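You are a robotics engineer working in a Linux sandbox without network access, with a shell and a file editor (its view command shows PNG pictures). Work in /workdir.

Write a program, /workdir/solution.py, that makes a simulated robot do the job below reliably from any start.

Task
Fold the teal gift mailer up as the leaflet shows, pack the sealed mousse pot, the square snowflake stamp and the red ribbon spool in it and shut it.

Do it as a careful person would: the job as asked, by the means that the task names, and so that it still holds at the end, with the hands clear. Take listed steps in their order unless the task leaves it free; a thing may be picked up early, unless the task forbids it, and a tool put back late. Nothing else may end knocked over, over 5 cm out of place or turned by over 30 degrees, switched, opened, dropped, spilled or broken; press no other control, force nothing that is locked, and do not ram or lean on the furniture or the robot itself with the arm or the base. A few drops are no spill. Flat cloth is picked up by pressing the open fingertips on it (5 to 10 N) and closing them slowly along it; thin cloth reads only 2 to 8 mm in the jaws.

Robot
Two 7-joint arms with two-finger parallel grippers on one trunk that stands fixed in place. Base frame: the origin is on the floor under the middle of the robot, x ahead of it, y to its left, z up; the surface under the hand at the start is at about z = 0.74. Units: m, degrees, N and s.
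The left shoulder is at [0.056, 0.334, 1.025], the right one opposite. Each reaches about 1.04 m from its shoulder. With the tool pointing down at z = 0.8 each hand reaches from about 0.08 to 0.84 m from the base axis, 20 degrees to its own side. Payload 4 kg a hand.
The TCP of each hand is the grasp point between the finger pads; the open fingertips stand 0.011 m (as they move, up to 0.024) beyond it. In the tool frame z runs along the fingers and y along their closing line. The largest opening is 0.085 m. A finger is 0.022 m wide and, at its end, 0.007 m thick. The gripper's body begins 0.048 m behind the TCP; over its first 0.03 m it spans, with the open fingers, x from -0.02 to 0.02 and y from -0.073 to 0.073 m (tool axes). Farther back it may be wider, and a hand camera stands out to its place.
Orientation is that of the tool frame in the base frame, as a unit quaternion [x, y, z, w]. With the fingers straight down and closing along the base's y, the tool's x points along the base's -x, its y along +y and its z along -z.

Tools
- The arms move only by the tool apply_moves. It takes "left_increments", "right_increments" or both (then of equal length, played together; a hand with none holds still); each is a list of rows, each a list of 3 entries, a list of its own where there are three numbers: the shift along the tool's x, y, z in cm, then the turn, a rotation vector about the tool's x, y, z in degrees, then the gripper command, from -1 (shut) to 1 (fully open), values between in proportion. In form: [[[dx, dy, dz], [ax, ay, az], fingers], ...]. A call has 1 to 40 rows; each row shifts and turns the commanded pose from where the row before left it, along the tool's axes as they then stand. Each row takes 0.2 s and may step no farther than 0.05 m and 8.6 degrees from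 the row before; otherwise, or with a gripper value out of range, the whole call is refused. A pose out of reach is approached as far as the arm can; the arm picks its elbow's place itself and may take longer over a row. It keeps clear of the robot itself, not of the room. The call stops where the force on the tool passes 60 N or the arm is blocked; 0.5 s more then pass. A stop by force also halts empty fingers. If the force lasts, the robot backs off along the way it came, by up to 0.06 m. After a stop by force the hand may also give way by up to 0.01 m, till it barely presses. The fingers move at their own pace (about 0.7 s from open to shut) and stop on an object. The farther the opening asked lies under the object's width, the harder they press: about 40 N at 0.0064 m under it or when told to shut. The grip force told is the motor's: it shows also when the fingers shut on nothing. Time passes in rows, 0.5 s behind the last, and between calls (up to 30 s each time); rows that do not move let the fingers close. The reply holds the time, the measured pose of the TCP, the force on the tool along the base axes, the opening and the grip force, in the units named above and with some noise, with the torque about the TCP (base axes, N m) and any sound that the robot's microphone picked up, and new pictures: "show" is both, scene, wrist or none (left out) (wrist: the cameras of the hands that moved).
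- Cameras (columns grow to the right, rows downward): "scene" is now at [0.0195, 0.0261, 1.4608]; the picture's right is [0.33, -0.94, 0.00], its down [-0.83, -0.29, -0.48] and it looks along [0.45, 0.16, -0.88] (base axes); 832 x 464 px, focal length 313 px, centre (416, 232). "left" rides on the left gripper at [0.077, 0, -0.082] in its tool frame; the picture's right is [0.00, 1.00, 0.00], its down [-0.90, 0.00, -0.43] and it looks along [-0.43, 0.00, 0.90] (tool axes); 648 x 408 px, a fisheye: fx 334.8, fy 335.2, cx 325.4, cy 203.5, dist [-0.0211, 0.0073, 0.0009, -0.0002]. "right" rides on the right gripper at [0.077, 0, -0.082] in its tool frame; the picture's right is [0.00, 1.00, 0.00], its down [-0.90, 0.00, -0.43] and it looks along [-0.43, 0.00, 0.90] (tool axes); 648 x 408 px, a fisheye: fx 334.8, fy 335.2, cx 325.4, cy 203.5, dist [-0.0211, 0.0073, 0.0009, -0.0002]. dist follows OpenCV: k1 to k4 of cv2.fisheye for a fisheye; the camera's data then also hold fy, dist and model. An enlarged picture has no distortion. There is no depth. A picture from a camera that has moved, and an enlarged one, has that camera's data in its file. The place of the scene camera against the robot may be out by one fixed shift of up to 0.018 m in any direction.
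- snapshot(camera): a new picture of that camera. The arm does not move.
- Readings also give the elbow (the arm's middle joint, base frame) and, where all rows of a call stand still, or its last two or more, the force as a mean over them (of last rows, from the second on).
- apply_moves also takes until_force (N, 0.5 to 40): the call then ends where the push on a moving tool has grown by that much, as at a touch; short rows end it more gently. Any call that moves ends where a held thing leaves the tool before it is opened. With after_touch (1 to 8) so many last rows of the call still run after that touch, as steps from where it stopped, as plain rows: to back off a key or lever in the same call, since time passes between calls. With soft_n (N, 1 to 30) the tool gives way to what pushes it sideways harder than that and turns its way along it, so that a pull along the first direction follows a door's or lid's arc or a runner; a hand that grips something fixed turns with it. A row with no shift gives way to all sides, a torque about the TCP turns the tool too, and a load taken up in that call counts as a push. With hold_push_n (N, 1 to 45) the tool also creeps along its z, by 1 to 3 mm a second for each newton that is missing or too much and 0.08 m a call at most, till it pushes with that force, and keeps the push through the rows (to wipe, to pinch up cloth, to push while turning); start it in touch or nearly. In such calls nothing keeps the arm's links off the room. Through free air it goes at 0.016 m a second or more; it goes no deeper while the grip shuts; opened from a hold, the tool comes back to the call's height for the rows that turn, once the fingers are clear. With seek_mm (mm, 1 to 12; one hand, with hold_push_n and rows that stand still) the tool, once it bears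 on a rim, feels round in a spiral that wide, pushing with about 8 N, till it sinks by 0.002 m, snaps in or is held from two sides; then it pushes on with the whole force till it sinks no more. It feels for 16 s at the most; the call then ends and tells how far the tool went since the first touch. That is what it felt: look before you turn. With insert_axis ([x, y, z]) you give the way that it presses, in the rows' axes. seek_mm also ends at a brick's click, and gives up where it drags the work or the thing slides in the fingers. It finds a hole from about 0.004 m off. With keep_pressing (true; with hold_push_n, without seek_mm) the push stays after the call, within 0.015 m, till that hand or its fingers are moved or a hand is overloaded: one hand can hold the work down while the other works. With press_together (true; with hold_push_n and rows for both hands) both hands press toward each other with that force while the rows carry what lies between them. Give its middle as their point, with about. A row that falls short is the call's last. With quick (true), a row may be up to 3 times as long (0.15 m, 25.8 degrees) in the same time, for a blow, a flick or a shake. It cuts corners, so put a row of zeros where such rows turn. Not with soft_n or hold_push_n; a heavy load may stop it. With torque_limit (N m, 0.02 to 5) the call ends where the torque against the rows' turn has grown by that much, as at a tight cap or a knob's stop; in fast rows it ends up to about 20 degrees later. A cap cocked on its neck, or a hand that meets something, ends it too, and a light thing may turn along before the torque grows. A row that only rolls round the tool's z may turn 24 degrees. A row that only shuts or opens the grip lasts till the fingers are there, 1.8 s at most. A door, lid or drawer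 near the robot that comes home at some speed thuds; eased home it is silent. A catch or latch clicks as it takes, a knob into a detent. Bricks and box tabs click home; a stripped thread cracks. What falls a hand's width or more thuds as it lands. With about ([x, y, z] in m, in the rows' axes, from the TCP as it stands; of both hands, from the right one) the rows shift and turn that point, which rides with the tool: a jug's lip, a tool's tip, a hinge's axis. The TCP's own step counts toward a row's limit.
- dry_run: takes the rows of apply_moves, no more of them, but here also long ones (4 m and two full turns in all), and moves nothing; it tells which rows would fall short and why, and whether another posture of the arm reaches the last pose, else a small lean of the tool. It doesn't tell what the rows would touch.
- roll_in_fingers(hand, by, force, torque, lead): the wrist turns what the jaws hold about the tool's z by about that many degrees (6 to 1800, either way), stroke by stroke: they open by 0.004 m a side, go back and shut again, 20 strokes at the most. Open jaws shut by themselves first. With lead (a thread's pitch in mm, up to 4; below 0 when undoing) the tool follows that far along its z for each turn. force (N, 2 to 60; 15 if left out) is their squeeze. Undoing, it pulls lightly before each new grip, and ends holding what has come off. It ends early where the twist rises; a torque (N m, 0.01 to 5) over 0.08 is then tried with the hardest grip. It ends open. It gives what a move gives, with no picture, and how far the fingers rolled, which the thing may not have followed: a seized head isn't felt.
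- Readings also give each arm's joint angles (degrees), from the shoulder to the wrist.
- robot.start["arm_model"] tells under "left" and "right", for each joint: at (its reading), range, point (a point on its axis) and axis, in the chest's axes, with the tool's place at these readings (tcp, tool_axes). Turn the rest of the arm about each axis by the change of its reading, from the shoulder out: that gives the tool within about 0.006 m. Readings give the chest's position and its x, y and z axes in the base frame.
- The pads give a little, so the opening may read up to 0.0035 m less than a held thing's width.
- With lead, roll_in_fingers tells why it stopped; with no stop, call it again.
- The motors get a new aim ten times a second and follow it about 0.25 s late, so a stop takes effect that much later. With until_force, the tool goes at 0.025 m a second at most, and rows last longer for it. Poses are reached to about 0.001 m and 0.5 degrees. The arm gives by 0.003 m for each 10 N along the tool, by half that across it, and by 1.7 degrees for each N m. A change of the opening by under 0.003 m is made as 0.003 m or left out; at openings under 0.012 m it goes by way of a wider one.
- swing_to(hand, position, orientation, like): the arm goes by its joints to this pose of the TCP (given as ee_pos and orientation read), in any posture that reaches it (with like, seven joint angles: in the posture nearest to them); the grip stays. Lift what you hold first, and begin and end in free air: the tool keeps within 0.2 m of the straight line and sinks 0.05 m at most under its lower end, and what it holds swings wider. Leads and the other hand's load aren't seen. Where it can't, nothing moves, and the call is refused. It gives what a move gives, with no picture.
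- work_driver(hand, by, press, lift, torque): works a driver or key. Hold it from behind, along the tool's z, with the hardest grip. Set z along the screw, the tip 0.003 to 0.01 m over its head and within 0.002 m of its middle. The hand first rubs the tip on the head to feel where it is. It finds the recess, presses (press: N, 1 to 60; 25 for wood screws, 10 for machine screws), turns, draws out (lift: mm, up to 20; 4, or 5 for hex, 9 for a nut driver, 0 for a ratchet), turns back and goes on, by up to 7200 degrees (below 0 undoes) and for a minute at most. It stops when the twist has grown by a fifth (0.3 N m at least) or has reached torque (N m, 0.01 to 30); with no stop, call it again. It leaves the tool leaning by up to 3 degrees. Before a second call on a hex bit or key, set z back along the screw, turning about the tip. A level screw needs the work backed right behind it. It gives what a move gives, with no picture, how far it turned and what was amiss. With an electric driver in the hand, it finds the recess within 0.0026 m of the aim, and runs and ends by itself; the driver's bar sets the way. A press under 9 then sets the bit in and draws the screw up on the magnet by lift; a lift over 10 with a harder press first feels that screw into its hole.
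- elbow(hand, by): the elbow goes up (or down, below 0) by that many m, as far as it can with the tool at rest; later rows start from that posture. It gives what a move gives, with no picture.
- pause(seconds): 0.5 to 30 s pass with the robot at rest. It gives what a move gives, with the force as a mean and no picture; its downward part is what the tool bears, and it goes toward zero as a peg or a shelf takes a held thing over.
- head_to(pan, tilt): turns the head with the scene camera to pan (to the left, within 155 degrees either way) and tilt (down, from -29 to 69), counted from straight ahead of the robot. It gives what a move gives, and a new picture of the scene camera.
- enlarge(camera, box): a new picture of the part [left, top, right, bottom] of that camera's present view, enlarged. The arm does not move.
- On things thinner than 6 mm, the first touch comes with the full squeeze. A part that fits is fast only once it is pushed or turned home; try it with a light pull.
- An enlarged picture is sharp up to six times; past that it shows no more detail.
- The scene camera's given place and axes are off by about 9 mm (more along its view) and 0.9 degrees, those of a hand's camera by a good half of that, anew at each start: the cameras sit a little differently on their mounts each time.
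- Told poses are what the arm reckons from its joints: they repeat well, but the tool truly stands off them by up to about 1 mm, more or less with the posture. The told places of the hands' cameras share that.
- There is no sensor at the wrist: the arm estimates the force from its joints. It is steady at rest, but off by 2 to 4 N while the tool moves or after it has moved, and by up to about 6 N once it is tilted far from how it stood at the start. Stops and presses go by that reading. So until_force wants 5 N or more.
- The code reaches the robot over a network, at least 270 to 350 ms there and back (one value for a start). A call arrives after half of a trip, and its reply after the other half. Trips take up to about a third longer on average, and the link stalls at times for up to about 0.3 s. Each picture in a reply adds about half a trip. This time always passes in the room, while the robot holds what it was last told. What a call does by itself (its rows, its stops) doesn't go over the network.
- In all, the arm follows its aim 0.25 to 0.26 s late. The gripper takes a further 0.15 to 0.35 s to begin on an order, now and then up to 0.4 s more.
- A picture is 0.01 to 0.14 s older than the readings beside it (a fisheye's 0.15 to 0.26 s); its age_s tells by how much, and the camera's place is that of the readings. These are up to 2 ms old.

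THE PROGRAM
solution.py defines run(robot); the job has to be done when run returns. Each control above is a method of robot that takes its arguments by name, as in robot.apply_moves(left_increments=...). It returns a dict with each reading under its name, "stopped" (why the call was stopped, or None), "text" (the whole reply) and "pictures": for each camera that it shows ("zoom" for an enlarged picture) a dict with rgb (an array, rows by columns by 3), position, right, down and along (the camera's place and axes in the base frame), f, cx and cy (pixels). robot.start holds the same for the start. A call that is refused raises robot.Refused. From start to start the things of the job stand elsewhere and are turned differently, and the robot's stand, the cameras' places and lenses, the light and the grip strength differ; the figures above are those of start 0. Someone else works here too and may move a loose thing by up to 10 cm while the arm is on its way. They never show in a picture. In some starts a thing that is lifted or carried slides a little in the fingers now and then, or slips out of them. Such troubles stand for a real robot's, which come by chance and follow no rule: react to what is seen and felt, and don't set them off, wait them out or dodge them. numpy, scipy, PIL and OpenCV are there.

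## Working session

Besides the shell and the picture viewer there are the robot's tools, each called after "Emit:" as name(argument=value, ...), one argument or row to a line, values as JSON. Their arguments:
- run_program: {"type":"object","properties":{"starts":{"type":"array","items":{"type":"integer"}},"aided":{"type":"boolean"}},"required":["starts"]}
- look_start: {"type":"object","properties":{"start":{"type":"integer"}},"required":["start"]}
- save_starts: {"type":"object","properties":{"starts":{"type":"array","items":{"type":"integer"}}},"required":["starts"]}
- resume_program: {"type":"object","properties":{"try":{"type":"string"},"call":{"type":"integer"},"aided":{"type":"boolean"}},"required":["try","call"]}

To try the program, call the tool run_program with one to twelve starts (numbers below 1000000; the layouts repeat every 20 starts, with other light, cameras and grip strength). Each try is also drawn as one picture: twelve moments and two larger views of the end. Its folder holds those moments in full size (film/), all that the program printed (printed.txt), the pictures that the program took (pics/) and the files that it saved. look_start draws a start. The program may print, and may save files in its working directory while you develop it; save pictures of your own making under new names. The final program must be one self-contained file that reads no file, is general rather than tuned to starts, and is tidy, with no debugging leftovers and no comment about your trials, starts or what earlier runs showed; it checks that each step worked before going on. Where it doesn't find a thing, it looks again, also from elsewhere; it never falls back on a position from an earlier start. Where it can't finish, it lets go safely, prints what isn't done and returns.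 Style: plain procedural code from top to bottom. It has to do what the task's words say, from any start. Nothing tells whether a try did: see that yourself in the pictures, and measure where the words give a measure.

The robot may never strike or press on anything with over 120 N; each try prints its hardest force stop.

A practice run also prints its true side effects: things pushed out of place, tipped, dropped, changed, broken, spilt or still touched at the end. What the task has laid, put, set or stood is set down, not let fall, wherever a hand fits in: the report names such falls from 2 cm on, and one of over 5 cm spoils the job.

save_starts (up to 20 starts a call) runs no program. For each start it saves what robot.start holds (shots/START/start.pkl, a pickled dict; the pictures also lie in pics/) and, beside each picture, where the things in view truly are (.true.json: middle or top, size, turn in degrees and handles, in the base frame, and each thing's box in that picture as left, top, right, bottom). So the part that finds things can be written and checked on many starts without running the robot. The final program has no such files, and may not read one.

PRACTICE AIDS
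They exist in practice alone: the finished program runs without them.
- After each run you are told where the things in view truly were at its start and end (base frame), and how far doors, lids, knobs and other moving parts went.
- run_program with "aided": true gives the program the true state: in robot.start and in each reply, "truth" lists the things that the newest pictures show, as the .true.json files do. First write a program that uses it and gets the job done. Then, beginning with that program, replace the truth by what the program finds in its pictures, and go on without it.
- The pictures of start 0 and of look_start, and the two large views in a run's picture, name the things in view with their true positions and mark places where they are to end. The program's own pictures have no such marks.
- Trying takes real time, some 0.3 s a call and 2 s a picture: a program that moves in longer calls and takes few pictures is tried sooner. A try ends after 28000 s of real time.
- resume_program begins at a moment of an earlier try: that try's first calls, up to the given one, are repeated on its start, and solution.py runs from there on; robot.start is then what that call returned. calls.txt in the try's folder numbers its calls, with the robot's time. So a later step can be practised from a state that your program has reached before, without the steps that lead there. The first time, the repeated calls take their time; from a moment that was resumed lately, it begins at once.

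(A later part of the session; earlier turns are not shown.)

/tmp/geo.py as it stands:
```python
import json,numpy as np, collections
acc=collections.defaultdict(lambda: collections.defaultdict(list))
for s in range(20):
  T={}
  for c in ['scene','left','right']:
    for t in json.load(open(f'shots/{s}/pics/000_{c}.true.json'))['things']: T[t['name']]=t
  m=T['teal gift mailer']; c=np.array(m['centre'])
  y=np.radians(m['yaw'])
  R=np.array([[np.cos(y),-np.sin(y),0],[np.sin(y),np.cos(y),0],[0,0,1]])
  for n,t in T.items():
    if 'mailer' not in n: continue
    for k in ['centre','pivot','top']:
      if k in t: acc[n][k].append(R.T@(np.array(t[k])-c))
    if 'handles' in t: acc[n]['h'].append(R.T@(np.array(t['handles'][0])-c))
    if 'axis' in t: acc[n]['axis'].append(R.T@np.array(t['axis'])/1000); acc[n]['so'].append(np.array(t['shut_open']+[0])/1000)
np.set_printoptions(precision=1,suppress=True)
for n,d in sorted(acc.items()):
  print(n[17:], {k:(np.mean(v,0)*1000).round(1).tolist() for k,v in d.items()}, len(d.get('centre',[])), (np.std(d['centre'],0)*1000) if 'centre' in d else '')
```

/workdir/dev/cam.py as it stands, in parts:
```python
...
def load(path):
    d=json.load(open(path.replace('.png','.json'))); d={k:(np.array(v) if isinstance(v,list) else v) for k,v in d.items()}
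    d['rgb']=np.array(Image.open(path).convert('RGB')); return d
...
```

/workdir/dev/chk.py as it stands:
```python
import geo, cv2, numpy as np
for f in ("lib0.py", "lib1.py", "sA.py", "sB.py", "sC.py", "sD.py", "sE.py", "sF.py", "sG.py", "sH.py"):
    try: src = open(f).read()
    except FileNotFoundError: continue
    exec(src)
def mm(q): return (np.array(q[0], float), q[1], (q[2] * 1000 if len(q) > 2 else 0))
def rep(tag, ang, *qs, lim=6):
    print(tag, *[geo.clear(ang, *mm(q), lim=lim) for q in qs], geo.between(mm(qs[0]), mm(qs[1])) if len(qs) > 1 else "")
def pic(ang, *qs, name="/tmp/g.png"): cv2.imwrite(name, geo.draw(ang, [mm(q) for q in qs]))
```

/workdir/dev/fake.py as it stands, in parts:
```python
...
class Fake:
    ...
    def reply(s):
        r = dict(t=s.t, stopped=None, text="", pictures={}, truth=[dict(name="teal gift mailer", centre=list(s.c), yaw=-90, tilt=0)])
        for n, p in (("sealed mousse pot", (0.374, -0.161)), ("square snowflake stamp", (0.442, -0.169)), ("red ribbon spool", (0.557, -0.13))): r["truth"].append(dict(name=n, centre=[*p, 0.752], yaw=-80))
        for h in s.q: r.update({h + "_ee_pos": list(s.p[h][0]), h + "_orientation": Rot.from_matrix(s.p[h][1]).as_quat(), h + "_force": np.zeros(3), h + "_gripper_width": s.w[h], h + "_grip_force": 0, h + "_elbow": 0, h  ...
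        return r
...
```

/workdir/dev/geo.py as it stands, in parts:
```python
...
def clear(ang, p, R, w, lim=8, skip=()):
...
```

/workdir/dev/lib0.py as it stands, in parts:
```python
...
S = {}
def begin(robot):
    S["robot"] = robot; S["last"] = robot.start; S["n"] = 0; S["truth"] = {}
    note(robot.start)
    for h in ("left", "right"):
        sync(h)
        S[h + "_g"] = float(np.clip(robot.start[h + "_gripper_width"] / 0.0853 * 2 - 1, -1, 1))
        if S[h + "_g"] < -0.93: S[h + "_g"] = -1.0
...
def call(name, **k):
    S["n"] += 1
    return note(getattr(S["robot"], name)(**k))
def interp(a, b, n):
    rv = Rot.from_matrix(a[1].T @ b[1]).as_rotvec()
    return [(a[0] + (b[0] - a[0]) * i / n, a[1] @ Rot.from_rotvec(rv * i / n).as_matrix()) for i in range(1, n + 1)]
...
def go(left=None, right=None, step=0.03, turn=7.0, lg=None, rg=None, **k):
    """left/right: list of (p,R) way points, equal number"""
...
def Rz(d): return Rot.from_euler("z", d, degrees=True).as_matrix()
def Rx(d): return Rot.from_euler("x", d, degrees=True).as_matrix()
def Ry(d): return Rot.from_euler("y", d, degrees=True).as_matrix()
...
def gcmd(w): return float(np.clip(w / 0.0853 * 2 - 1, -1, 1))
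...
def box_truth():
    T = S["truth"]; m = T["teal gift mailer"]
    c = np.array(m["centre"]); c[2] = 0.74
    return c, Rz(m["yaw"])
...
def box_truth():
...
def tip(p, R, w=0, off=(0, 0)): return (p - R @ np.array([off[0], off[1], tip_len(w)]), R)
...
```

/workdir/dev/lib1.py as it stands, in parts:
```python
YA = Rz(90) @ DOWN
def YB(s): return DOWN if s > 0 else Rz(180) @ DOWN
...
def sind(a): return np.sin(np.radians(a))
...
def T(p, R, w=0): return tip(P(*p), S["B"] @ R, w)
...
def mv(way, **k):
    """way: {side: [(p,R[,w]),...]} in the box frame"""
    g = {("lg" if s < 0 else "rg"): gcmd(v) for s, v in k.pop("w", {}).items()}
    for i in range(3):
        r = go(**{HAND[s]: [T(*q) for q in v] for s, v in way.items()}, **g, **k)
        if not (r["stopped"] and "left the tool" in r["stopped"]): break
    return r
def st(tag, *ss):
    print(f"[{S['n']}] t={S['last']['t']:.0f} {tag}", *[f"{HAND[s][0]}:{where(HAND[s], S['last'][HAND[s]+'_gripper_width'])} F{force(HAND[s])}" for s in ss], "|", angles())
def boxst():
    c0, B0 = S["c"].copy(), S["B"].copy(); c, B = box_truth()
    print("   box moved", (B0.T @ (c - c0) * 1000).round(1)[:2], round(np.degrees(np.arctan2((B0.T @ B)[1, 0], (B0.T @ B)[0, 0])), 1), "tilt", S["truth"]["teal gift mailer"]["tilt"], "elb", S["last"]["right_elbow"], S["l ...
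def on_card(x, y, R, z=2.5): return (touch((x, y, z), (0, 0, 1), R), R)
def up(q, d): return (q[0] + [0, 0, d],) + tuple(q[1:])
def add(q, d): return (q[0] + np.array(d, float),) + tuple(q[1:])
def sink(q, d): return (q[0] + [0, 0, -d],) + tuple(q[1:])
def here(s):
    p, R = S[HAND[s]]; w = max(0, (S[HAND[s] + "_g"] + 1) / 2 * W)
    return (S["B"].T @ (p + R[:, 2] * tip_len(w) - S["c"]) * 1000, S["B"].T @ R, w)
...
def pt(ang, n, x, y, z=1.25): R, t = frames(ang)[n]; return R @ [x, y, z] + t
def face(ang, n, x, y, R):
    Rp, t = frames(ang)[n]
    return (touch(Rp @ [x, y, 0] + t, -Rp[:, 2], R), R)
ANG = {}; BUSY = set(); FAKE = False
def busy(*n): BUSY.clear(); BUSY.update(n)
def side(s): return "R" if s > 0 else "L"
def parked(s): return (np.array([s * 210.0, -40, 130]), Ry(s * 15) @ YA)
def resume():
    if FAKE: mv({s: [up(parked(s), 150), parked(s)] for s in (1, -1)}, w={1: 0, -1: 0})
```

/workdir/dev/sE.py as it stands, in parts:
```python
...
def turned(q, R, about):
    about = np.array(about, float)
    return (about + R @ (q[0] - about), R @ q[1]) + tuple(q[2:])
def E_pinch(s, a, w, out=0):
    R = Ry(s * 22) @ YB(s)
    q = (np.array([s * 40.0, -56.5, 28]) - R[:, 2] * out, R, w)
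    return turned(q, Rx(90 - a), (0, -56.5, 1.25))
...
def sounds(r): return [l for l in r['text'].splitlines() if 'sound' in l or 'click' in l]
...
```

Emit:
resume_program(
  try="runs/033_start7",
  call=98,
  aided=true,
)

```text
start 7: the program ran to its end; ended at 306 s after 32 calls; force stops 0; side effects: none; picture: runs/034_start7/film.png
truly, at the start (base frame, m): teal gift mailer middle [0.424, 0.186, 0.741], turned -78.0 degrees; sealed mousse pot middle [0.374, -0.161, 0.752], turned -96.0 degrees; teal gift mailer inside top [0.428, 0.187, 0.743], turned -78.0 degrees; square snowflake stamp middle [0.442, -0.169, 0.752], turned -80.0 degrees; red ribbon spool middle [0.557, -0.13, 0.751], turned -77.0 degrees; teal gift mailer left lid wing middle [0.569, 0.323, 0.741], turned to 0.0 degrees (shut 90.0, open 0.0); teal gift mailer left back ear middle [0.482, 0.316, 0.741], turned to 0.0 degrees (shut 90.0, open 0.0); teal gift mailer lid middle [0.59, 0.222, 0.741], turned to -0.0 degrees (shut 90.0, open 0.0); teal gift mailer back wall middle [0.508, 0.204, 0.741], turned to -0.0 degrees (shut 90.0, open 0.0); teal gift mailer left outer wall middle [0.398, 0.306, 0.741], turned to -0.0 degrees (shut 90.0, open 0.0); teal gift mailer tuck flap middle [0.668, 0.239, 0.741], turned to -0.0 degrees (shut 90.0, open 0.0); teal gift mailer left wall top middle [0.391, 0.337, 0.741], turned to 0.0 degrees (shut 90.0, open 0.0); teal gift mailer left inner wall middle [0.385, 0.368, 0.741], turned to 0.0 degrees (shut 90.0, open 0.0); teal gift mailer right lid wing middle [0.612, 0.121, 0.741], turned to 0.0 degrees (shut 90.0, open 0.0); teal gift mailer right back ear middle [0.531, 0.092, 0.741], turned to 0.0 degrees (shut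 90.0, open 0.0); teal gift mailer left front ear middle [0.318, 0.28, 0.741], turned to -0.0 degrees (shut 90.0, open 0.0)
truly, at the end (base frame, m): teal gift mailer middle [0.49, 0.142, 0.741], turned -93.0 degrees; sealed mousse pot middle [0.374, -0.161, 0.752], turned -96.0 degrees; teal gift mailer inside top [0.494, 0.142, 0.743], turned -93.0 degrees; square snowflake stamp middle [0.442, -0.169, 0.752], turned -80.0 degrees; red ribbon spool middle [0.557, -0.13, 0.751], turned -77.0 degrees; teal gift mailer left outer wall middle [0.495, 0.235, 0.771], turned to 89.5 degrees (shut 90.0, open 0.0); teal gift mailer left inner wall middle [0.494, 0.228, 0.771], turned to 90.4 degrees (shut 90.0, open 0.0); teal gift mailer left wall top middle [0.495, 0.232, 0.8], turned to 88.9 degrees (shut 90.0, open 0.0); teal gift mailer left front ear middle [0.463, 0.233, 0.77], turned to 89.5 degrees (shut 90.0, open 0.0); teal gift mailer left back ear middle [0.527, 0.23, 0.77], turned to 89.5 degrees (shut 90.0, open 0.0); teal gift mailer right front ear middle [0.454, 0.053, 0.77], turned to 89.5 degrees (shut 90.0, open 0.0); teal gift mailer right wall top middle [0.486, 0.052, 0.8], turned to 84.3 degrees (shut 90.0, open 0.0); teal gift mailer front wall middle [0.433, 0.145, 0.77], turned to 89.0 degrees (shut 90.0, open 0.0); teal gift mailer right inner wall middle [0.486, 0.056, 0.772], turned to 95.0 degrees (shut 90.0, open 0.0); teal gift mailer right outer wall middle [0.486, 0.048, 0.771], turned to 89.5 degrees (shut 90.0, open 0.0); teal gift mailer left lid wing middle [0.553, 0.242, 0.855], turned to 1.3 degrees (shut 90.0, open 0.0)
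truly, parts that move: teal gift mailer left lid wing turns from 90 (shut) to 0 (open) degrees: 0 at the start, 0 to 1.4 on the way, 1.3 at the end; teal gift mailer left back ear turns from 90 (shut) to 0 (open) degrees: 0 at the start, 0 to 90.7 on the way, 89.5 at the end; teal gift mailer lid turns from 90 (shut) to 0 (open) degrees: -0 at the start, -0 to 0.3 on the way, 0.2 at the end; teal gift mailer back wall turns from 90 (shut) to 0 (open) degrees: -0 at the start, -0 to 87.9 on the way, 87.9 at the end; teal gift mailer left outer wall turns from 90 (shut) to 0 (open) degrees: -0 at the start, -0 to 90.4 on the way, 89.5 at the end; teal gift mailer tuck flap turns from 90 (shut) to 0 (open) degrees: -0 at the start, -0 to -0 on the way, -0 at the end; teal gift mailer left wall top turns from 90 (shut) to 0 (open) degrees: 0 at the start, 0 to 99.4 on the way, 88.9 at the end; teal gift mailer left inner wall turns from 90 (shut) to 0 (open) degrees: 0 at the start, 0 to 108.6 on the way, 90.4 at the end
[2] t=255 left | Lbe=91 Lfe=95 Rfe=90 Ri=95 Ro=90 Rt=84
   box moved [0.  0.2] 0.0 tilt 0 elb [0.3271, -0.398, 1.343] [0.1942, 0.632, 1.2852]
[5] t=263 pinch r:[ 38.5 -57.   28.9] F[0.  0.3 1.7] | B=88 F=90
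[6] t=265 raised r:[ 38.8 -59.6  42.7] F[0.2 0.3 0.2] | 
[7] t=266 under l:[-203.8   -0.1    2.7] F[-3.3 -2.5  1. ] | 
[8] t=268 down l:[-203.3    0.1    2.6] F[-2.8 -2.   0.4] r:[ 38.3 -55.9  28.9] F[ 0.7 -2.5  8.9] | Li=5 Lo=10 Lt=5
[9] t=270 40 l:[-179.1   -0.1   49. ] F[-2.6 -1.7 -2.8] r:[ 38.3 -55.6  28.9] F[ 0.5 -1.8  7.5] | Li=9 Lo=31 Lt=10
[10] t=272 70 l:[-133.1   -0.5   81.4] F[-2.3  1.2 -1.7] r:[ 38.3 -55.4  28.9] F[-0.1 -1.3  7.6] | Li=6 Lo=64 Lt=7
[11] t=273 open l:[-167.1   -0.6   82.1] F[-0.3  0.  -0.8] | Lt=6
[12] t=275 (91, 15) l:[-105.5   -0.3   92.1] F[-3.5 -1.4 -1.2] | Li=8 Lo=90 Lt=9
[13] t=277 (91, 60) l:[-76.9  -0.9  69.3] F[-0.9 -1.2  1.3] | Li=13 Lt=45
[14] t=279 (91, 90) l:[-73.3   0.1  48.3] F[1.  0.1 1.9] | Lt=74
[15] t=280 105 w=48.1/0.0472 g=1.4 [] l:[-72.8  -0.1  42.9] F[-0.4 -0.1  2.2] | Li=10 Lt=89
  stopped: stopped in row 3 (left hand): the held thing left the tool; the comman
[17] t=284 120 w=42.7/0.044 g=1.6 [] l:[-75.2   0.1  37.3] F[0.8 1.  3.5] | Li=13 Lt=99
[18] t=285 135 w=35.8/0.0344 g=0.9 [] l:[-78.    0.1  31.3] F[ 0.6 -0.6  2.5] | Li=32
[19] t=286 150 w=27.7/0.0276 g=1.7 [] l:[-81.2   0.1  27.6] F[-0.4 -0.2  5.7] | Lfe=94 Li=48
[20] t=288 165 w=18.9/0.0212 g=9.2 [] l:[-84.1   0.2  26.2] F[ 3.3 -0.3  6.1] | Li=60
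[21] t=289 180 w=9.6/0.0208 g=26.3 [] l:[-85.3   0.6  27.1] F[ 5.1 -1.8  9. ] | Lfe=92
[22] t=290 tight 0.0204 g=25.4 [] l:[-85.9   0.4  27.1] F[ 4.4 -2.1  9.4] | Li=61
[23] t=292 loose [] l:[-85.6   0.6  27.3] F[ 3.6 -2.3  8.5] | Lfe=90 Li=64 Lt=97
[26] t=300 down 21 [] l:[-83.6  35.4  30.1] F[  3.4 -11.6  18.1] | F=88 Li=107 Lt=70
[27] t=301 down 15 [] l:[-84.1  35.6  28.7] F[ 5.  -8.2 29.4] | 
[28] t=302 down 12 ['heard: click, click'] l:[-86.1  34.1  20.9] F[  1.6 -10.4  18. ] | Li=93 Lt=87
  SHORT [30] left by 180mm 50deg F=4 q=[-18.2, 94.8, -78.8, 145.0, 141.0, 117.1, 58.2]
  SHORT [30] right by 179mm 91deg F=1 q=[20.0, 45.2, -29.8, 98.3, 6.8, 27.0, 47.6]
[30] t=305 left | Li=90 Lt=89
   box moved [ 2.6 12.2] -5.9 tilt 0 elb [0.3411, -0.234, 1.3229] [0.4559, 0.471, 0.9958]
[32] t=305 end |
```

```bash
cd /workdir
tail -4 runs/034_start7/calls.txt; python3 -c "
from PIL import Image
im=Image.open('runs/034_start7/film.png'); im.crop((0,400,1280,1000)).save('/tmp/a.png')"
```

```text
127 303.7 s apply_moves
128 304.7 s apply_moves
129 305.0 s snapshot
130 305.4 s snapshot
```

View /tmp/a.png

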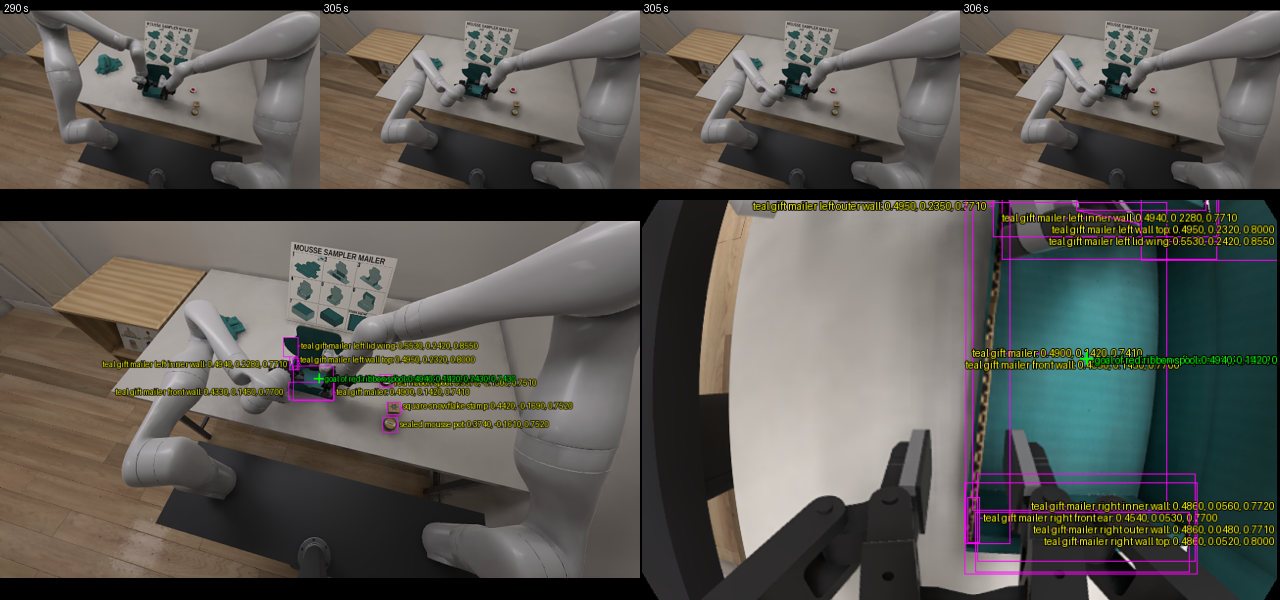

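```bash
cd /workdir/dev; cat > /tmp/t.py <<'E'
import sys; sys.path.insert(0,'/workdir/dev')
exec(open('chk.py').read())
A=dict(front=89, back=88, ear=90, outer=90, top=90, inner=90)
for x,y in ((38,20),(41,20),(0,-17)):
  for z in (8,11,14,17):
    for w in (0.046,0.054):
      print(x,y,z,w, geo.clear(A,*mm((np.array([x,y,z]),Rx(8)@YA,w)),lim=8,skip=("base","Rfear","Rbear")))
E
python3 /tmp/t.py; python3 - <<'E'
import json
for t in json.load(open('/workdir/shots/7/pics/000_scene.true.json')) if 0 else []: print(t)
import glob
f=glob.glob('/workdir/shots/7/**/*right*.true.json',recursive=True); print(f)
d=json.load(open(f[0])); d=d if isinstance(d,list) else d.get('things',d)
for t in d:
    if 'mailer' not in t['name']: print(t)
E
```

```text
38 20 8 0.046 {'fol/Router': -0.6, 'fol/Rtop': -1.2, 'fol/Rinner': -1.1, 'knuckle/Router': -1.2, 'knuckle/Rtop': -1.2, 'knuckle/Rinner': -1.1, 'body/lid': -1.2}
38 20 8 0.054 {'fol/Router': -1.2, 'fol/Rtop': -1.2, 'fol/Rinner': -1.2, 'knuckle/Router': -1.0, 'knuckle/Rtop': -1.2, 'knuckle/Rinner': -0.6, 'body/lid': -1.1}
38 20 11 0.046 {'fol/Router': 0.1, 'fol/Rtop': -1.2, 'fol/Rinner': -0.9, 'knuckle/Router': -0.4, 'knuckle/Rtop': -1.2, 'knuckle/Rinner': -0.7, 'body/lid': -1.2, 'body/tuck': 7.2}
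38 20 11 0.054 {'fol/Router': -1.2, 'fol/Rtop': -1.2, 'fol/Rinner': -1.2, 'knuckle/Router': -0.7, 'knuckle/Rtop': -0.1, 'knuckle/Rinner': -0.6, 'body/lid': -1.0, 'body/tuck': 7.8}
38 20 14 0.046 {'fol/Router': 0.7, 'fol/Rtop': -1.2, 'fol/Rinner': -0.9, 'knuckle/Router': 1.5, 'knuckle/Rtop': -1.2, 'knuckle/Rinner': -0.7, 'body/lid': -1.1, 'body/tuck': 6.2}
38 20 14 0.054 {'fol/Router': -0.7, 'fol/Rtop': -1.2, 'fol/Rinner': -1.2, 'knuckle/Router': -0.7, 'knuckle/Rtop': -1.1, 'knuckle/Rinner': 0.4, 'body/lid': -1.1, 'body/tuck': 6.3}
38 20 17 0.046 {'fol/Router': 2.6, 'fol/Rtop': -0.9, 'fol/Rinner': -0.9, 'knuckle/Router': 3.2, 'knuckle/Rtop': -0.0, 'knuckle/Rinner': 1.2, 'body/lid': -1.0, 'body/tuck': 5.8}
38 20 17 0.054 {'fol/Router': 0.9, 'fol/Rtop': -1.2, 'fol/Rinner': -0.4, 'knuckle/Router': 1.7, 'knuckle/Rtop': -0.0, 'knuckle/Rinner': 1.8, 'body/lid': -1.2, 'body/tuck': 5.9}
41 20 8 0.046 {'fol/Router': -1.1, 'fol/Rtop': -1.2, 'fol/Rinner': -1.2, 'knuckle/Router': -0.8, 'knuckle/Rtop': -1.2, 'knuckle/Rinner': -1.0, 'body/lid': -1.2}
41 20 8 0.054 {'fol/Router': -1.1, 'fol/Rtop': -1.2, 'fol/Rinner': -1.2, 'knuckle/Router': -0.9, 'knuckle/Rtop': -1.2, 'knuckle/Rinner': -0.0, 'body/lid': -1.1}
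41 20 11 0.046 {'fol/Router': -1.1, 'fol/Rtop': -1.2, 'fol/Rinner': -1.2, 'knuckle/Router': -0.8, 'knuckle/Rtop': -0.9, 'knuckle/Rinner': -0.6, 'body/lid': -1.2, 'body/tuck': 7.2}
41 20 11 0.054 {'fol/Router': -1.1, 'fol/Rtop': -1.2, 'fol/Rinner': -1.2, 'knuckle/Router': -0.5, 'knuckle/Rtop': -1.1, 'knuckle/Rinner': 0.3, 'body/lid': -1.0, 'body/tuck': 7.8}
41 20 14 0.046 {'fol/Router': -0.8, 'fol/Rtop': -1.2, 'fol/Rinner': -1.2, 'knuckle/Router': -0.8, 'knuckle/Rtop': -1.2, 'knuckle/Rinner': -0.6, 'body/lid': -1.1, 'body/tuck': 6.2}
41 20 14 0.054 {'fol/Router': -1.1, 'fol/Rtop': -1.2, 'fol/Rinner': -1.2, 'knuckle/Router': -0.5, 'knuckle/Rtop': -1.1, 'knuckle/Rinner': 1.2, 'body/lid': -1.1, 'body/tuck': 6.3}
41 20 17 0.046 {'fol/Router': 1.0, 'fol/Rtop': -1.2, 'fol/Rinner': -1.2, 'knuckle/Router': 2.3, 'knuckle/Rtop': -0.0, 'knuckle/Rinner': 1.7, 'body/lid': -1.0, 'body/tuck': 5.8}
41 20 17 0.054 {'fol/Router': -1.1, 'fol/Rtop': -1.2, 'fol/Rinner': -1.2, 'knuckle/Router': 1.4, 'knuckle/Rtop': 0.5, 'knuckle/Rinner': 3.6, 'body/lid': -1.2, 'body/tuck': 5.9}
0 -17 8 0.046 {}
0 -17 8 0.054 {}
0 -17 11 0.046 {}
0 -17 11 0.054 {}
0 -17 14 0.046 {}
0 -17 14 0.054 {}
0 -17 17 0.046 {}
0 -17 17 0.054 {}
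['/workdir/shots/7/pics/000_right.true.json']
{'name': 'sealed mousse pot', 'centre': [0.374, -0.161, 0.752], 'size': [0.046, 0.046, 0.025], 'yaw': -96.0, 'tilt': 0, 'foot_top_z': [0.74, 0.765], 'box': [343, -16, 392, 29]}
{'name': 'square snowflake stamp', 'centre': [0.442, -0.169, 0.752], 'size': [0.04, 0.04, 0.024], 'yaw': -80.0, 'tilt': 0, 'foot_top_z': [0.74, 0.764], 'box': [336, 47, 379, 90]}
{'name': 'red ribbon spool', 'centre': [0.557, -0.13, 0.751], 'size': [0.044, 0.044, 0.023], 'yaw': -77.0, 'tilt': 0, 'foot_top_z': [0.74, 0.763], 'box': [368, 147, 409, 189]}
```

```bash
cd /workdir/dev; cat > sF.py <<'E'
ITEMS = (("sealed mousse pot", 0.046, (0, 24), 0, 18), ("square snowflake stamp", 0.040, (-46, -17), 10, 0), ("red ribbon spool", 0.044, (46, -16), -10, 0))
def stage_F():
    for name, size, (x, y), ly, lx in ITEMS:
        box_truth(); t = S["truth"][name]; p = np.r_[t["centre"][:2], 0.74 + 0.011]
        yaw = ((t["yaw"] + 45) % 90 - 45) if "stamp" in name else 0
        R = Rz(yaw - 90) @ Rx(lx) @ YA; w = size - 0.003
        at = lambda h: tip(p + [0, 0, h], R, w)
        go(right=[at(0.12), at(0.05)], rg=gcmd(size + 0.022), step=0.04); go(right=at(0), step=0.015)
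        r = go(right=at(0), rg=gcmd(w)); r = call("pause", seconds=0.5); print(name, r["right_gripper_width"], r["right_grip_force"])
        Rp = Ry(ly) @ Rx(lx) @ YA; z = 11 + 2.5 + size * 500 * abs(sind(ly)) - 0.5
        go(right=[at(0.10), T((x, y - 10, 110), Rp, w), T((x, y, 70), Rp, w)], step=0.04)
        r = mv({1: [((x, y, z + 8), Rp, w)]}, step=0.015); r = mv({1: [((x, y, z), Rp, w)]}, step=0.003); st(f"set {r['right_gripper_width']} {r['right_grip_force']}", 1)
        r = go(right=S["right"], rg=gcmd(size + 0.008))
        mv({1: [((x, y, 50), Rp, w), ((x, y - 10, 110), Rp, w)]}, step=0.02)
        print("   at", (S["B"].T @ (np.array(S["truth"][name]["centre"]) - S["c"]) * 1000).round(1), S["truth"][name]["tilt"])
    mv({1: [parked(1)]}, w={1: 0}); boxst()
E
cat > sG.py <<'E'
def G_lid(w, out=0):
    R = Ry(-65) @ YB(-1)
    return turned((np.array([-64.0, 56.5, 135]) - R[:, 2] * out, R, w), Rx(ANG["back"] - 90), (0, 56.5, 1.25))
def G_tuck(a):
    R = Ry(20) @ Rx(np.interp(a, (30, 150), (-10, 12))) @ YA
    return face(dict(ANG, tuck=a), "tuck", -5, 224 + np.interp(a, (0, 90, 150), (32, 36, 32)), R)
def G_wing(s, a):
    R = Rz(s * np.interp(a, (30, 150), (10, -14))) @ Ry(s * 62) @ YB(s); n = side(s) + "wing"
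    return face(dict(ANG, **{n: a}), n, s * (82 + np.interp(a, (0, 90, 150), (31, 34, 31))), 178, R)
def stage_G_tuck(top=182):
    box_truth(); busy()
    start = G_tuck(-25)
    mv({-1: [G_lid(0.03, 130), G_lid(0.03, 90)], 1: [add(start, (150, -40, 60)), up(start, 60)]}, w={-1: 0.03, 1: 0}, step=0.04, turn=8)
    mv({-1: [G_lid(0.03)], 1: [start]}, step=0.015); busy("lid", "Lwing", "tuck")
    mv({-1: [G_lid(0)]}, w={-1: 0}); st("pinch", -1)
    for A in ((0, 20, 40, 60, 75, 90), (105, 120, 135, 150), (160, 170, top)):
        mv({1: [G_tuck(a) for a in A]}, step=0.012); st(A[-1], 1, -1)
    call("pause", seconds=7); st("dwell", 1)
    mv({1: [G_tuck(a) for a in (165, 150, 135, 120, 105, 90, 75)] + [add(G_tuck(75), (0, -20, 30))]}, step=0.015); st("let go", 1); ANG["tuck"] = 100; busy("lid", "Lwing")
    mv({1: [add(G_tuck(75), (150, -60, 30))]}); boxst()
def stage_G_wing(s, top=165):
    n = side(s) + "wing"; start = G_wing(s, -25)
    mv({s: [add(start, (s * 70, -10, 40)), add(start, (s * 35, 0, 10))]}, w={s: 0}, step=0.04, turn=8); mv({s: [start]}, step=0.015); BUSY.add(n)
    for A in ((0, 20, 40, 60, 75, 90), (105, 120, 135, 150, top)):
        mv({s: [G_wing(s, a) for a in A]}, step=0.012); st(A[-1], s, -s)
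    call("pause", seconds=5); st("dwell", s)
    mv({s: [G_wing(s, a) for a in (150, 135, 120, 105, 90, 75, 60)] + [add(G_wing(s, 60), (s * 50, 0, 20))]}, step=0.015); st("let go", s); ANG[n] = 92
def stage_G():
    stage_G_tuck(); stage_G_wing(1)
    mv({-1: [G_lid(0.03)]}, w={-1: 0.03}); mv({-1: [G_lid(0.03, 90)]}); busy(); box_truth()
    mv({1: [parked(1), E_pinch(1, 89, 0.02, 70)]}, w={1: 0.02}, step=0.04, turn=8); mv({1: [E_pinch(1, 89, 0.02, 8)]}, step=0.015); busy("front")
    mv({1: [E_pinch(1, 89, 0, 8)]}, w={1: 0}); mv({1: [sink(E_pinch(1, 89, 0, 8), 3)]})
    stage_G_wing(-1, 175)
    mv({1: [E_pinch(1, 89, 0.02, 8)]}, w={1: 0.02}); mv({1: [E_pinch(1, 89, 0.02, 70), parked(1)], -1: [parked(-1)]}); boxst()
E
cat > m.py <<'E'
def run(robot):
    begin(robot); box_truth(); ANG.update(front=89, back=88, ear=90, outer=90, top=90, inner=90); resume()
    if not FAKE:
        mv({1: [add(here(1), (20, 0, 70)), parked(1)]}, step=0.02)
        mv({-1: [(np.array([-90, 10, 45]), Rx(20) @ YA, 0.03), (np.array([-90, -10, 100]), Rx(10) @ YA, 0.03), parked(-1)]}, step=0.02); boxst()
    call("snapshot", camera="right")
    stage_F(); stage_G()
    call("snapshot", camera="right"); st("end")
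'''
E
sed -i '$d' m.py; echo './mk.sh lib0.py lib1.py sA.py sB.py sC.py sD.py sE.py sF.py sG.py sH.py m.py' > b.sh; touch sH.py; sed -i 's/yaw=-80))/yaw=-80, tilt=0))/' fake.py; sh b.sh; python3 fake.py 0.49 0.142 | cut -c1-300
```

```text
!! call 29 line 338 (6 rows): {'right fol/Rinner': (0, 2.3)}
!! call 31 line 353 (17 rows): {'right IK': (16, 28, [33.0, 69.0, -40.0, 2.0, 17.0, 108.0, 142.0])}
!! call 55 line 365 (5 rows): {'left fol/lid': (4, 2.2), 'left knuckle/tuck': (4, 2.4)}
calls 60 time 133
```

```bash
cd /workdir/dev; sed -i 's/R = Ry(20) @ Rx(np.interp(a, (30, 150), (-10, 12)))/R = Ry(33) @ Rx(np.interp(a, (30, 150), (-8, 12)))/; s/up(start, 60)\]}, w={-1: 0.03/up(start, 40)]}, w={-1: 0.03/; s/Ry(s \* 62) @ YB(s); n/Ry(s * 68) @ YB(s); n/' sG.py; sh b.sh; python3 fake.py 0.49 0.142 | cut -c1-300
```

```text
!! call 29 line 338 (6 rows): {'right fol/Rinner': (0, 2.3)}
!! call 55 line 365 (5 rows): {'left fol/lid': (4, 2.1)}
calls 60 time 133
```

Emit:
resume_program(
  try="runs/034_start7",
  call=130,
  aided=true,
)

```text
start 7: the program ran to its end; ended at 453 s after 61 calls; force stops 0; side effects: none; picture: runs/035_start7/film.png
truly, at the start (base frame, m): teal gift mailer middle [0.424, 0.186, 0.741], turned -78.0 degrees; sealed mousse pot middle [0.374, -0.161, 0.752], turned -96.0 degrees; teal gift mailer inside top [0.428, 0.187, 0.743], turned -78.0 degrees; square snowflake stamp middle [0.442, -0.169, 0.752], turned -80.0 degrees; red ribbon spool middle [0.557, -0.13, 0.751], turned -77.0 degrees; teal gift mailer left lid wing middle [0.569, 0.323, 0.741], turned to 0.0 degrees (shut 90.0, open 0.0); teal gift mailer left back ear middle [0.482, 0.316, 0.741], turned to 0.0 degrees (shut 90.0, open 0.0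); teal gift mailer lid middle [0.59, 0.222, 0.741], turned to -0.0 degrees (shut 90.0, open 0.0); teal gift mailer back wall middle [0.508, 0.204, 0.741], turned to -0.0 degrees (shut 90.0, open 0.0); teal gift mailer left outer wall middle [0.398, 0.306, 0.741], turned to -0.0 degrees (shut 90.0, open 0.0); teal gift mailer tuck flap middle [0.668, 0.239, 0.741], turned to -0.0 degrees (shut 90.0, open 0.0); teal gift mailer left wall top middle [0.391, 0.337, 0.741], turned to 0.0 degrees (shut 90.0, open 0.0); teal gift mailer left inner wall middle [0.385, 0.368, 0.741], turned to 0.0 degrees (shut 90.0, open 0.0); teal gift mailer right lid wing middle [0.612, 0.121, 0.741], turned to 0.0 degrees (shut 90.0, open 0.0); teal gift mailer right back ear middle [0.531, 0.092, 0.741], turned to 0.0 degrees (shut 90.0, open 0.0); teal gift mailer left front ear middle [0.318, 0.28, 0.741], turned to -0.0 degrees (shut 90.0, open 0.0)
truly, at the end (base frame, m): teal gift mailer middle [0.496, 0.139, 0.741], turned -91.0 degrees; sealed mousse pot middle [0.519, 0.138, 0.756], turned -97.0 degrees; teal gift mailer inside top [0.5, 0.139, 0.743], turned -91.0 degrees; square snowflake stamp middle [0.479, 0.187, 0.755], turned -91.0 degrees; red ribbon spool middle [0.475, 0.096, 0.754], turned -80.0 degrees; teal gift mailer left lid wing middle [0.536, 0.221, 0.856], turned to 88.7 degrees (shut 90.0, open 0.0); teal gift mailer right lid wing middle [0.533, 0.057, 0.856], turned to 91.3 degrees (shut 90.0, open 0.0); teal gift mailer left wall top middle [0.497, 0.229, 0.8], turned to 88.9 degrees (shut 90.0, open 0.0); teal gift mailer right wall top middle [0.495, 0.049, 0.8], turned to 84.3 degrees (shut 90.0, open 0.0); teal gift mailer left front ear middle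 [0.465, 0.23, 0.77], turned to 89.5 degrees (shut 90.0, open 0.0); teal gift mailer right front ear middle [0.463, 0.049, 0.77], turned to 89.5 degrees (shut 90.0, open 0.0); teal gift mailer left outer wall middle [0.497, 0.233, 0.771], turned to 89.5 degrees (shut 90.0, open 0.0); teal gift mailer right outer wall middle [0.495, 0.046, 0.771], turned to 89.5 degrees (shut 90.0, open 0.0); teal gift mailer left inner wall middle [0.497, 0.225, 0.771], turned to 90.4 degrees (shut 90.0, open 0.0); teal gift mailer right inner wall middle [0.495, 0.053, 0.772], turned to 95.0 degrees (shut 90.0, open 0.0); teal gift mailer left back ear middle [0.529, 0.229, 0.77], turned to 89.5 degrees (shut 90.0, open 0.0)
truly, parts that move: teal gift mailer left lid wing turns from 90 (shut) to 0 (open) degrees: 0 at the start, -1.8 to 153 on the way, 88.7 at the end; teal gift mailer left back ear turns from 90 (shut) to 0 (open) degrees: 0 at the start, 0 to 90.7 on the way, 89.5 at the end; teal gift mailer lid turns from 90 (shut) to 0 (open) degrees: -0 at the start, -4.8 to 3.5 on the way, -1.4 at the end; teal gift mailer back wall turns from 90 (shut) to 0 (open) degrees: -0 at the start, -0 to 89.7 on the way, 89.1 at the end; teal gift mailer left outer wall turns from 90 (shut) to 0 (open) degrees: -0 at the start, -0 to 90.4 on the way, 89.5 at the end; teal gift mailer tuck flap turns from 90 (shut) to 0 (open) degrees: -0 at the start, -0 to 142.2 on the way, 84.9 at the end; teal gift mailer left wall top turns from 90 (shut) to 0 (open) degrees: 0 at the start, 0 to 99.4 on the way, 88.9 at the end; teal gift mailer left inner wall turns from 90 (shut) to 0 (open) degrees: 0 at the start, 0 to 108.6 on the way, 90.4 at the end
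   box moved [ 0. -0.] 0.0 tilt 0 elb [0.315, -0.394, 1.3539] [0.2909, 0.6779, 1.0809]
sealed mousse pot 0.0448 6.4
[10] t=328 set 0.0448 6.4 r:[ 0.4 23.7 14.2] F[1.9 0.5 0.5] | B=89 F=89 Lbe=90 Li=90 Lo=90 Lt=89 Rfe=90 Ri=95 Ro=90 Rt=84
   at [ 0.8 23.7 16. ] 0
square snowflake stamp 0.04 19.0
[19] t=346 set 0.04 18.6 r:[-45.4 -17.8  17.5] F[0.  1.8 0.2] | Lfe=90
   at [-47.1 -17.9  15. ] 0
red ribbon spool 0.0436 19.0
[28] t=364 set 0.0436 18.9 r:[ 46.7 -16.4  18.7] F[1.3 0.9 2.2] | Rw=6
   at [ 47.9 -16.8  14. ] 0
   box moved [3.9 1.9] 1.8 tilt 0 elb [0.3031, -0.3801, 1.3649] [0.2918, 0.6769, 1.082]
[34] t=377 pinch l:[-62.7  60.9 134.3] F[-1.9  1.7 -0.6] | 
[35] t=380 90 r:[ -3.6  28.1 178.8] F[0.8 3.7 5. ] l:[-62.   58.4 134. ] F[-0.1 -1.1 -0.3] | Lw=2 T=82
[36] t=382 150 r:[ -6.3  34.9 153.3] F[2.7 0.1 7. ] l:[-63.2  61.6 134.1] F[-0.9  2.8  0.4] | T=138
[37] t=384 182 r:[ -8.   43.7 151. ] F[ 6.3 -9.7 19.7] l:[-65.3  66.2 134. ] F[-0.1 10.9 -0.3] | Lw=-1 lid=4 T=142
[38] t=391 dwell r:[ -8.5  44.  150.9] F[ 5.6 -9.3 19.8] | 
[39] t=394 let go r:[ -4.3   9.3 215.4] F[0.4 0.9 0.5] | lid=-1 T=85
   box moved [-1.   1.8] 0.0 tilt 0 elb [0.3092, -0.445, 1.3439] [0.303, 0.6689, 0.964]
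[43] t=404 90 r:[ 89.8  27.9 124.4] F[4.5 4.3 1.8] l:[-63.1  58.5 134.7] F[-1.7 -0.7 -0.4] | Lw=2 Rw=82
[44] t=406 165 r:[ 56.   41.1 123.9] F[3.1 0.1 1.8] l:[-63.7  60.5 134.7] F[-2.   2.4 -0.9] | Lw=-0 Rw=154
[45] t=412 dwell r:[ 56.2  41.6 123.9] F[ 2.9 -0.1  1.8] | 
[46] t=415 let go r:[155.6  35.9 144.3] F[1.7 2.1 0.8] | Rw=91
[55] t=434 90 l:[-87.9  26.8 123.7] F[-4.1  0.2 -1.6] r:[ 43.6 -57.   36.1] F[ 2.3 -2.1  6.2] | Lw=91
[56] t=436 175 l:[-51.9  44.3 122.7] F[-3.  -1.7 -1.5] r:[ 43.8 -56.   36.1] F[ 3.5 -1.4  6.2] | Lw=153 lid=-4
[57] t=442 dwell l:[-52.4  44.8 123.2] F[-2.9 -1.7 -0.8] | 
[58] t=445 let go l:[-154.9   35.5  143.8] F[ 0.7  0.  -1.6] | Lw=89 lid=-1
   box moved [-0.4  1.7] 0.2 tilt 0 elb [0.311, -0.3882, 1.3572] [0.2909, 0.6771, 1.0808]
[61] t=452 end |
```

```bash
cd /workdir/dev
sed -i 's/np.array(\[-64.0, 56.5, 135\])/np.array([-64.0, 56.5, 103])/' sG.py
cat > sH.py <<'E'
def H_press(a, over=0, x=0):
    R = Ry(12) @ YA
    E = pt(dict(ANG, lid=a), "lid", x, 224)
    return on_card(x, E[1] + np.interp(a, (0, 80), (0, 9)), R, E[2] + 1.25 - over)
def stage_H():
    box_truth(); busy(); ANG["lid"] = 0
    mv({1: [add(H_press(0), (150, -40, 30)), up(H_press(0), 25)]}, w={1: 0}, step=0.04, turn=8); busy("lid", "tuck")
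    mv({1: [H_press(0, 3)]}, step=0.005); st("on", 1)
    for A in ((5, 10, 15, 20), (25, 30, 35, 40), (45, 50, 55, 60), (65, 70), (75, 80), (85, 90)):
        r = mv({1: [H_press(a, np.interp(a, (0, 30), (3, 0))) for a in A]}, step=0.01); st(f"{A[-1]} {sounds(r)}", 1)
    r = mv({1: [add(H_press(90), (0, 12, 2))]}, step=0.005)
    for d in (2, 5):
        r = mv({1: [add(H_press(90), (0, 12, -d))]}, step=0.003); st(f"{d} {sounds(r)}", 1)
    call("pause", seconds=5)
    mv({1: [add(H_press(90), (0, 12, 8))]}, step=0.003); st("up", 1)
    mv({1: [add(H_press(90), (0, 12, 100)), parked(1)]}); call("pause", seconds=3); st("off"); boxst()
E
cat > m.py <<'E'
def run(robot):
    begin(robot); box_truth(); ANG.update(front=89, back=89, ear=90, outer=90, top=90, inner=90); resume()
    stage_G(); stage_H()
E
sh b.sh; python3 fake.py 0.49 0.142 | cut -c1-300; sed -n 160,163p ../runs/035_start7/calls.txt
```

```text
!! call 26 line 365 (5 rows): {'left fol/lid': (4, 2.1)}
!! call 30 line 374 (28 rows): {'right knuckle/Rwing': (0, 2.9)}
calls 45 time 114
160 367.2 s apply_moves
161 369.3 s apply_moves
162 373.5 s apply_moves
163 375.7 s apply_moves
```

Emit:
resume_program(
  try="runs/035_start7",
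  call=161,
  aided=true,
)

```text
start 7: the program ran to its end; ended at 493 s after 44 calls; force stops 3, the hardest at 68 N; side effects: none; picture: runs/036_start7/film.png
truly, at the start (base frame, m): teal gift mailer middle [0.424, 0.186, 0.741], turned -78.0 degrees; sealed mousse pot middle [0.374, -0.161, 0.752], turned -96.0 degrees; teal gift mailer inside top [0.428, 0.187, 0.743], turned -78.0 degrees; square snowflake stamp middle [0.442, -0.169, 0.752], turned -80.0 degrees; red ribbon spool middle [0.557, -0.13, 0.751], turned -77.0 degrees; teal gift mailer left lid wing middle [0.569, 0.323, 0.741], turned to 0.0 degrees (shut 90.0, open 0.0); teal gift mailer left back ear middle [0.482, 0.316, 0.741], turned to 0.0 degrees (shut 90.0, open 0.0); teal gift mailer lid middle [0.59, 0.222, 0.741], turned to -0.0 degrees (shut 90.0, open 0.0); teal gift mailer back wall middle [0.508, 0.204, 0.741], turned to -0.0 degrees (shut 90.0, open 0.0); teal gift mailer left outer wall middle [0.398, 0.306, 0.741], turned to -0.0 degrees (shut 90.0, open 0.0); teal gift mailer tuck flap middle [0.668, 0.239, 0.741], turned to -0.0 degrees (shut 90.0, open 0.0); teal gift mailer left wall top middle [0.391, 0.337, 0.741], turned to 0.0 degrees (shut 90.0, open 0.0); teal gift mailer left inner wall middle [0.385, 0.368, 0.741], turned to 0.0 degrees (shut 90.0, open 0.0); teal gift mailer right lid wing middle [0.612, 0.121, 0.741], turned to 0.0 degrees (shut 90.0, open 0.0); teal gift mailer right back ear middle [0.531, 0.092, 0.741], turned to 0.0 degrees (shut 90.0, open 0.0); teal gift mailer left front ear middle [0.318, 0.28, 0.741], turned to -0.0 degrees (shut 90.0, open 0.0)
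truly, at the end (base frame, m): teal gift mailer middle [0.515, 0.125, 0.741], turned -91.0 degrees; sealed mousse pot middle [0.537, 0.125, 0.756], turned -98.0 degrees; teal gift mailer inside top [0.519, 0.125, 0.743], turned -91.0 degrees; red ribbon spool middle [0.491, 0.081, 0.754], turned -81.0 degrees; teal gift mailer left lid wing middle [0.513, 0.208, 0.815], turned to 87.9 degrees (shut 90.0, open 0.0); teal gift mailer right lid wing middle [0.511, 0.044, 0.815], turned to 90.5 degrees (shut 90.0, open 0.0); teal gift mailer left wall top middle [0.516, 0.216, 0.8], turned to 85.1 degrees (shut 90.0, open 0.0); teal gift mailer right wall top middle [0.513, 0.035, 0.8], turned to 84.0 degrees (shut 90.0, open 0.0); teal gift mailer left front ear middle [0.485, 0.216, 0.769], turned to 89.5 degrees (shut 90.0, open 0.0); teal gift mailer left outer wall middle [0.516, 0.219, 0.771], turned to 89.5 degrees (shut 90.0, open 0.0); teal gift mailer right outer wall middle [0.513, 0.032, 0.771], turned to 89.6 degrees (shut 90.0, open 0.0); teal gift mailer tuck flap middle [0.463, 0.126, 0.846], turned to 80.2 degrees (shut 90.0, open 0.0); teal gift mailer lid middle [0.525, 0.125, 0.832], turned to 52.9 degrees (shut 90.0, open 0.0); teal gift mailer front wall middle [0.459, 0.126, 0.77], turned to 90.9 degrees (shut 90.0, open 0.0); teal gift mailer back wall middle [0.571, 0.125, 0.771], turned to 91.3 degrees (shut 90.0, open 0.0); snowflake t-shirt middle [0.633, 0.63, 0.772], its own corners (two of the hem, then the upper outer ends) [[0.554, 0.625, 0.741], [0.626, 0.633, 0.741], [0.682, 0.531, 0.741], [0.578, 0.706, 0.741]], the middle of its top edge [0.717, 0.607, 0.745], 20% lying open
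truly, parts that move: teal gift mailer left lid wing turns from 90 (shut) to 0 (open) degrees: 0 at the start, -0.8 to 150.5 on the way, 87.9 at the end; teal gift mailer left back ear turns from 90 (shut) to 0 (open) degrees: 0 at the start, 0 to 0 on the way, 0 at the end; teal gift mailer lid turns from 90 (shut) to 0 (open) degrees: -0 at the start, -3.9 to 86.1 on the way, 52.9 at the end; teal gift mailer back wall turns from 90 (shut) to 0 (open) degrees: -0 at the start, -0 to 91.3 on the way, 91.3 at the end; teal gift mailer left outer wall turns from 90 (shut) to 0 (open) degrees: -0 at the start, -0 to 89.5 on the way, 89.5 at the end; teal gift mailer tuck flap turns from 90 (shut) to 0 (open) degrees: -0 at the start, -0 to 172 on the way, 80.2 at the end; teal gift mailer left wall top turns from 90 (shut) to 0 (open) degrees: 0 at the start, 0 to 88.9 on the way, 85.1 at the end; teal gift mailer left inner wall turns from 90 (shut) to 0 (open) degrees: 0 at the start, 0 to 94.2 on the way, 94.2 at the end
[3] t=377 pinch l:[-64.   58.1 104. ] F[-3.   2.1  4.2] | B=90 F=89 Lfe=90 Li=90 Lo=90 Lt=89 Rw=6 Rt=84
[4] t=381 90 r:[ -4.6  25.8 178. ] F[0.  4.6 6.2] l:[-62.4  55.4 104.1] F[-2.2 -2.   3.9] | Lw=3 T=80
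[5] t=382 150 r:[ -7.6  32.1 151.9] F[ 0.5 -1.3  7.7] l:[-62.9  58.  103.9] F[-0.3  2.5  4. ] | Lw=1 T=142
[6] t=384 182 r:[ -7.2  44.  138.5] F[ 1.7 -4.   5. ] l:[-63.   59.2 104.1] F[-0.1  3.5  4.1] | Ri=95 T=172
[7] t=391 dwell r:[ -7.1  44.  138.4] F[ 0.9 -3.9  4.5] | Lw=-0
[8] t=394 let go r:[ -4.4   7.5 214. ] F[-0.1  0.7  0.8] | T=103
   box moved [7.3 0.8] 0.3 tilt 0 elb [0.308, -0.445, 1.3452] [0.2961, 0.6681, 0.94]
[12] t=405 90 r:[ 89.7  25.7 123.6] F[5.4 2.1 1.2] l:[-71.1  56.2 103.9] F[-3.5 -1.5  3.9] | Lw=4 lid=-2 Rw=72 Ro=90
[13] t=407 165 r:[ 55.9  38.4 124.2] F[ 4.9 -0.1  0.6] l:[-71.7  58.  103.9] F[-2.9  1.9  3.7] | Lw=-0 Rfe=90 Rw=154
[14] t=412 dwell r:[ 56.2  39.1 124.1] F[ 4.  -0.4  1.1] | 
[15] t=416 let go r:[154.6  33.1 143. ] F[0.7 1.7 1. ] | Rw=91
[24] t=435 90 l:[-88.1  24.2 123. ] F[-4.3  2.  -1.2] r:[ 42.1 -57.4  35.2] F[ 1.3 -1.7  5.2] | Lw=90
[25] t=437 175 l:[-52.2  42.2 122.2] F[-1.9 -1.6 -1.3] r:[ 42.7 -56.   35.2] F[ 3.2 -0.8  5.5] | Lw=150 lid=-4
[26] t=443 dwell l:[-52.4  42.  122.3] F[-1.3 -1.5 -1.5] | 
[27] t=446 let go l:[-155.    33.   142.2] F[ 1.1 -0.3 -1.5] | Lw=87 lid=-1
   box moved [-0.   1.3] -0.2 tilt 0 elb [0.304, -0.3948, 1.3609] [0.302, 0.6701, 1.081]
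[31] t=459 on r:[  1.3  60.2 170. ] F[ 0.1 -1.1  5.3] | 
[32] t=460 20 [] r:[  1.4  26.  166.3] F[1.7 1.6 3.8] | B=91 lid=13
[33] t=462 40 [] r:[  0.6  -7.7 150.3] F[ 1.7 -0.4  6.9] | lid=33
[34] t=463 60 [] r:[  0.8 -30.1 119.4] F[ 0.5 -0.6  3.9] | lid=56
[35] t=465 70 [] r:[  0.8 -33.2 109.6] F[ 3.5  0.9 15.4] | lid=62 T=101
[36] t=466 80 [] r:[  0.7 -30.7 106.4] F[ 8.5  3.8 35.5] | F=84 lid=68 T=91
  stopped: stopped in row 2 (right hand): the force on the tool passed its limit 
[37] t=467 90 [] r:[ -0.1 -27.9 108.4] F[ 1.9 -3.   7.8] | F=87 T=94
  stopped: stopped in row 9 (right hand): the force on the tool passed its limit 
  stopped: stopped in row 15 (right hand): the force on the tool passed its limit
[39] t=474 2 [] r:[  0.2 -22.2 101.4] F[ 1.7 -0.4  1. ] | F=89 Lt=85 T=87
[40] t=477 5 [] r:[ -0.8 -28.7  66.4] F[ 1.9 -0.  12.9] | F=91 Lw=89 lid=86 T=59
[42] t=486 up r:[ -0.7 -31.   72.9] F[ 1.  -0.4  3.9] | lid=82 T=75
[44] t=493 off | Li=94 T=80
   box moved [-1.  20.6] 1.0 tilt 0 elb [0.3049, -0.3949, 1.3611] [0.302, 0.6701, 1.081]
```

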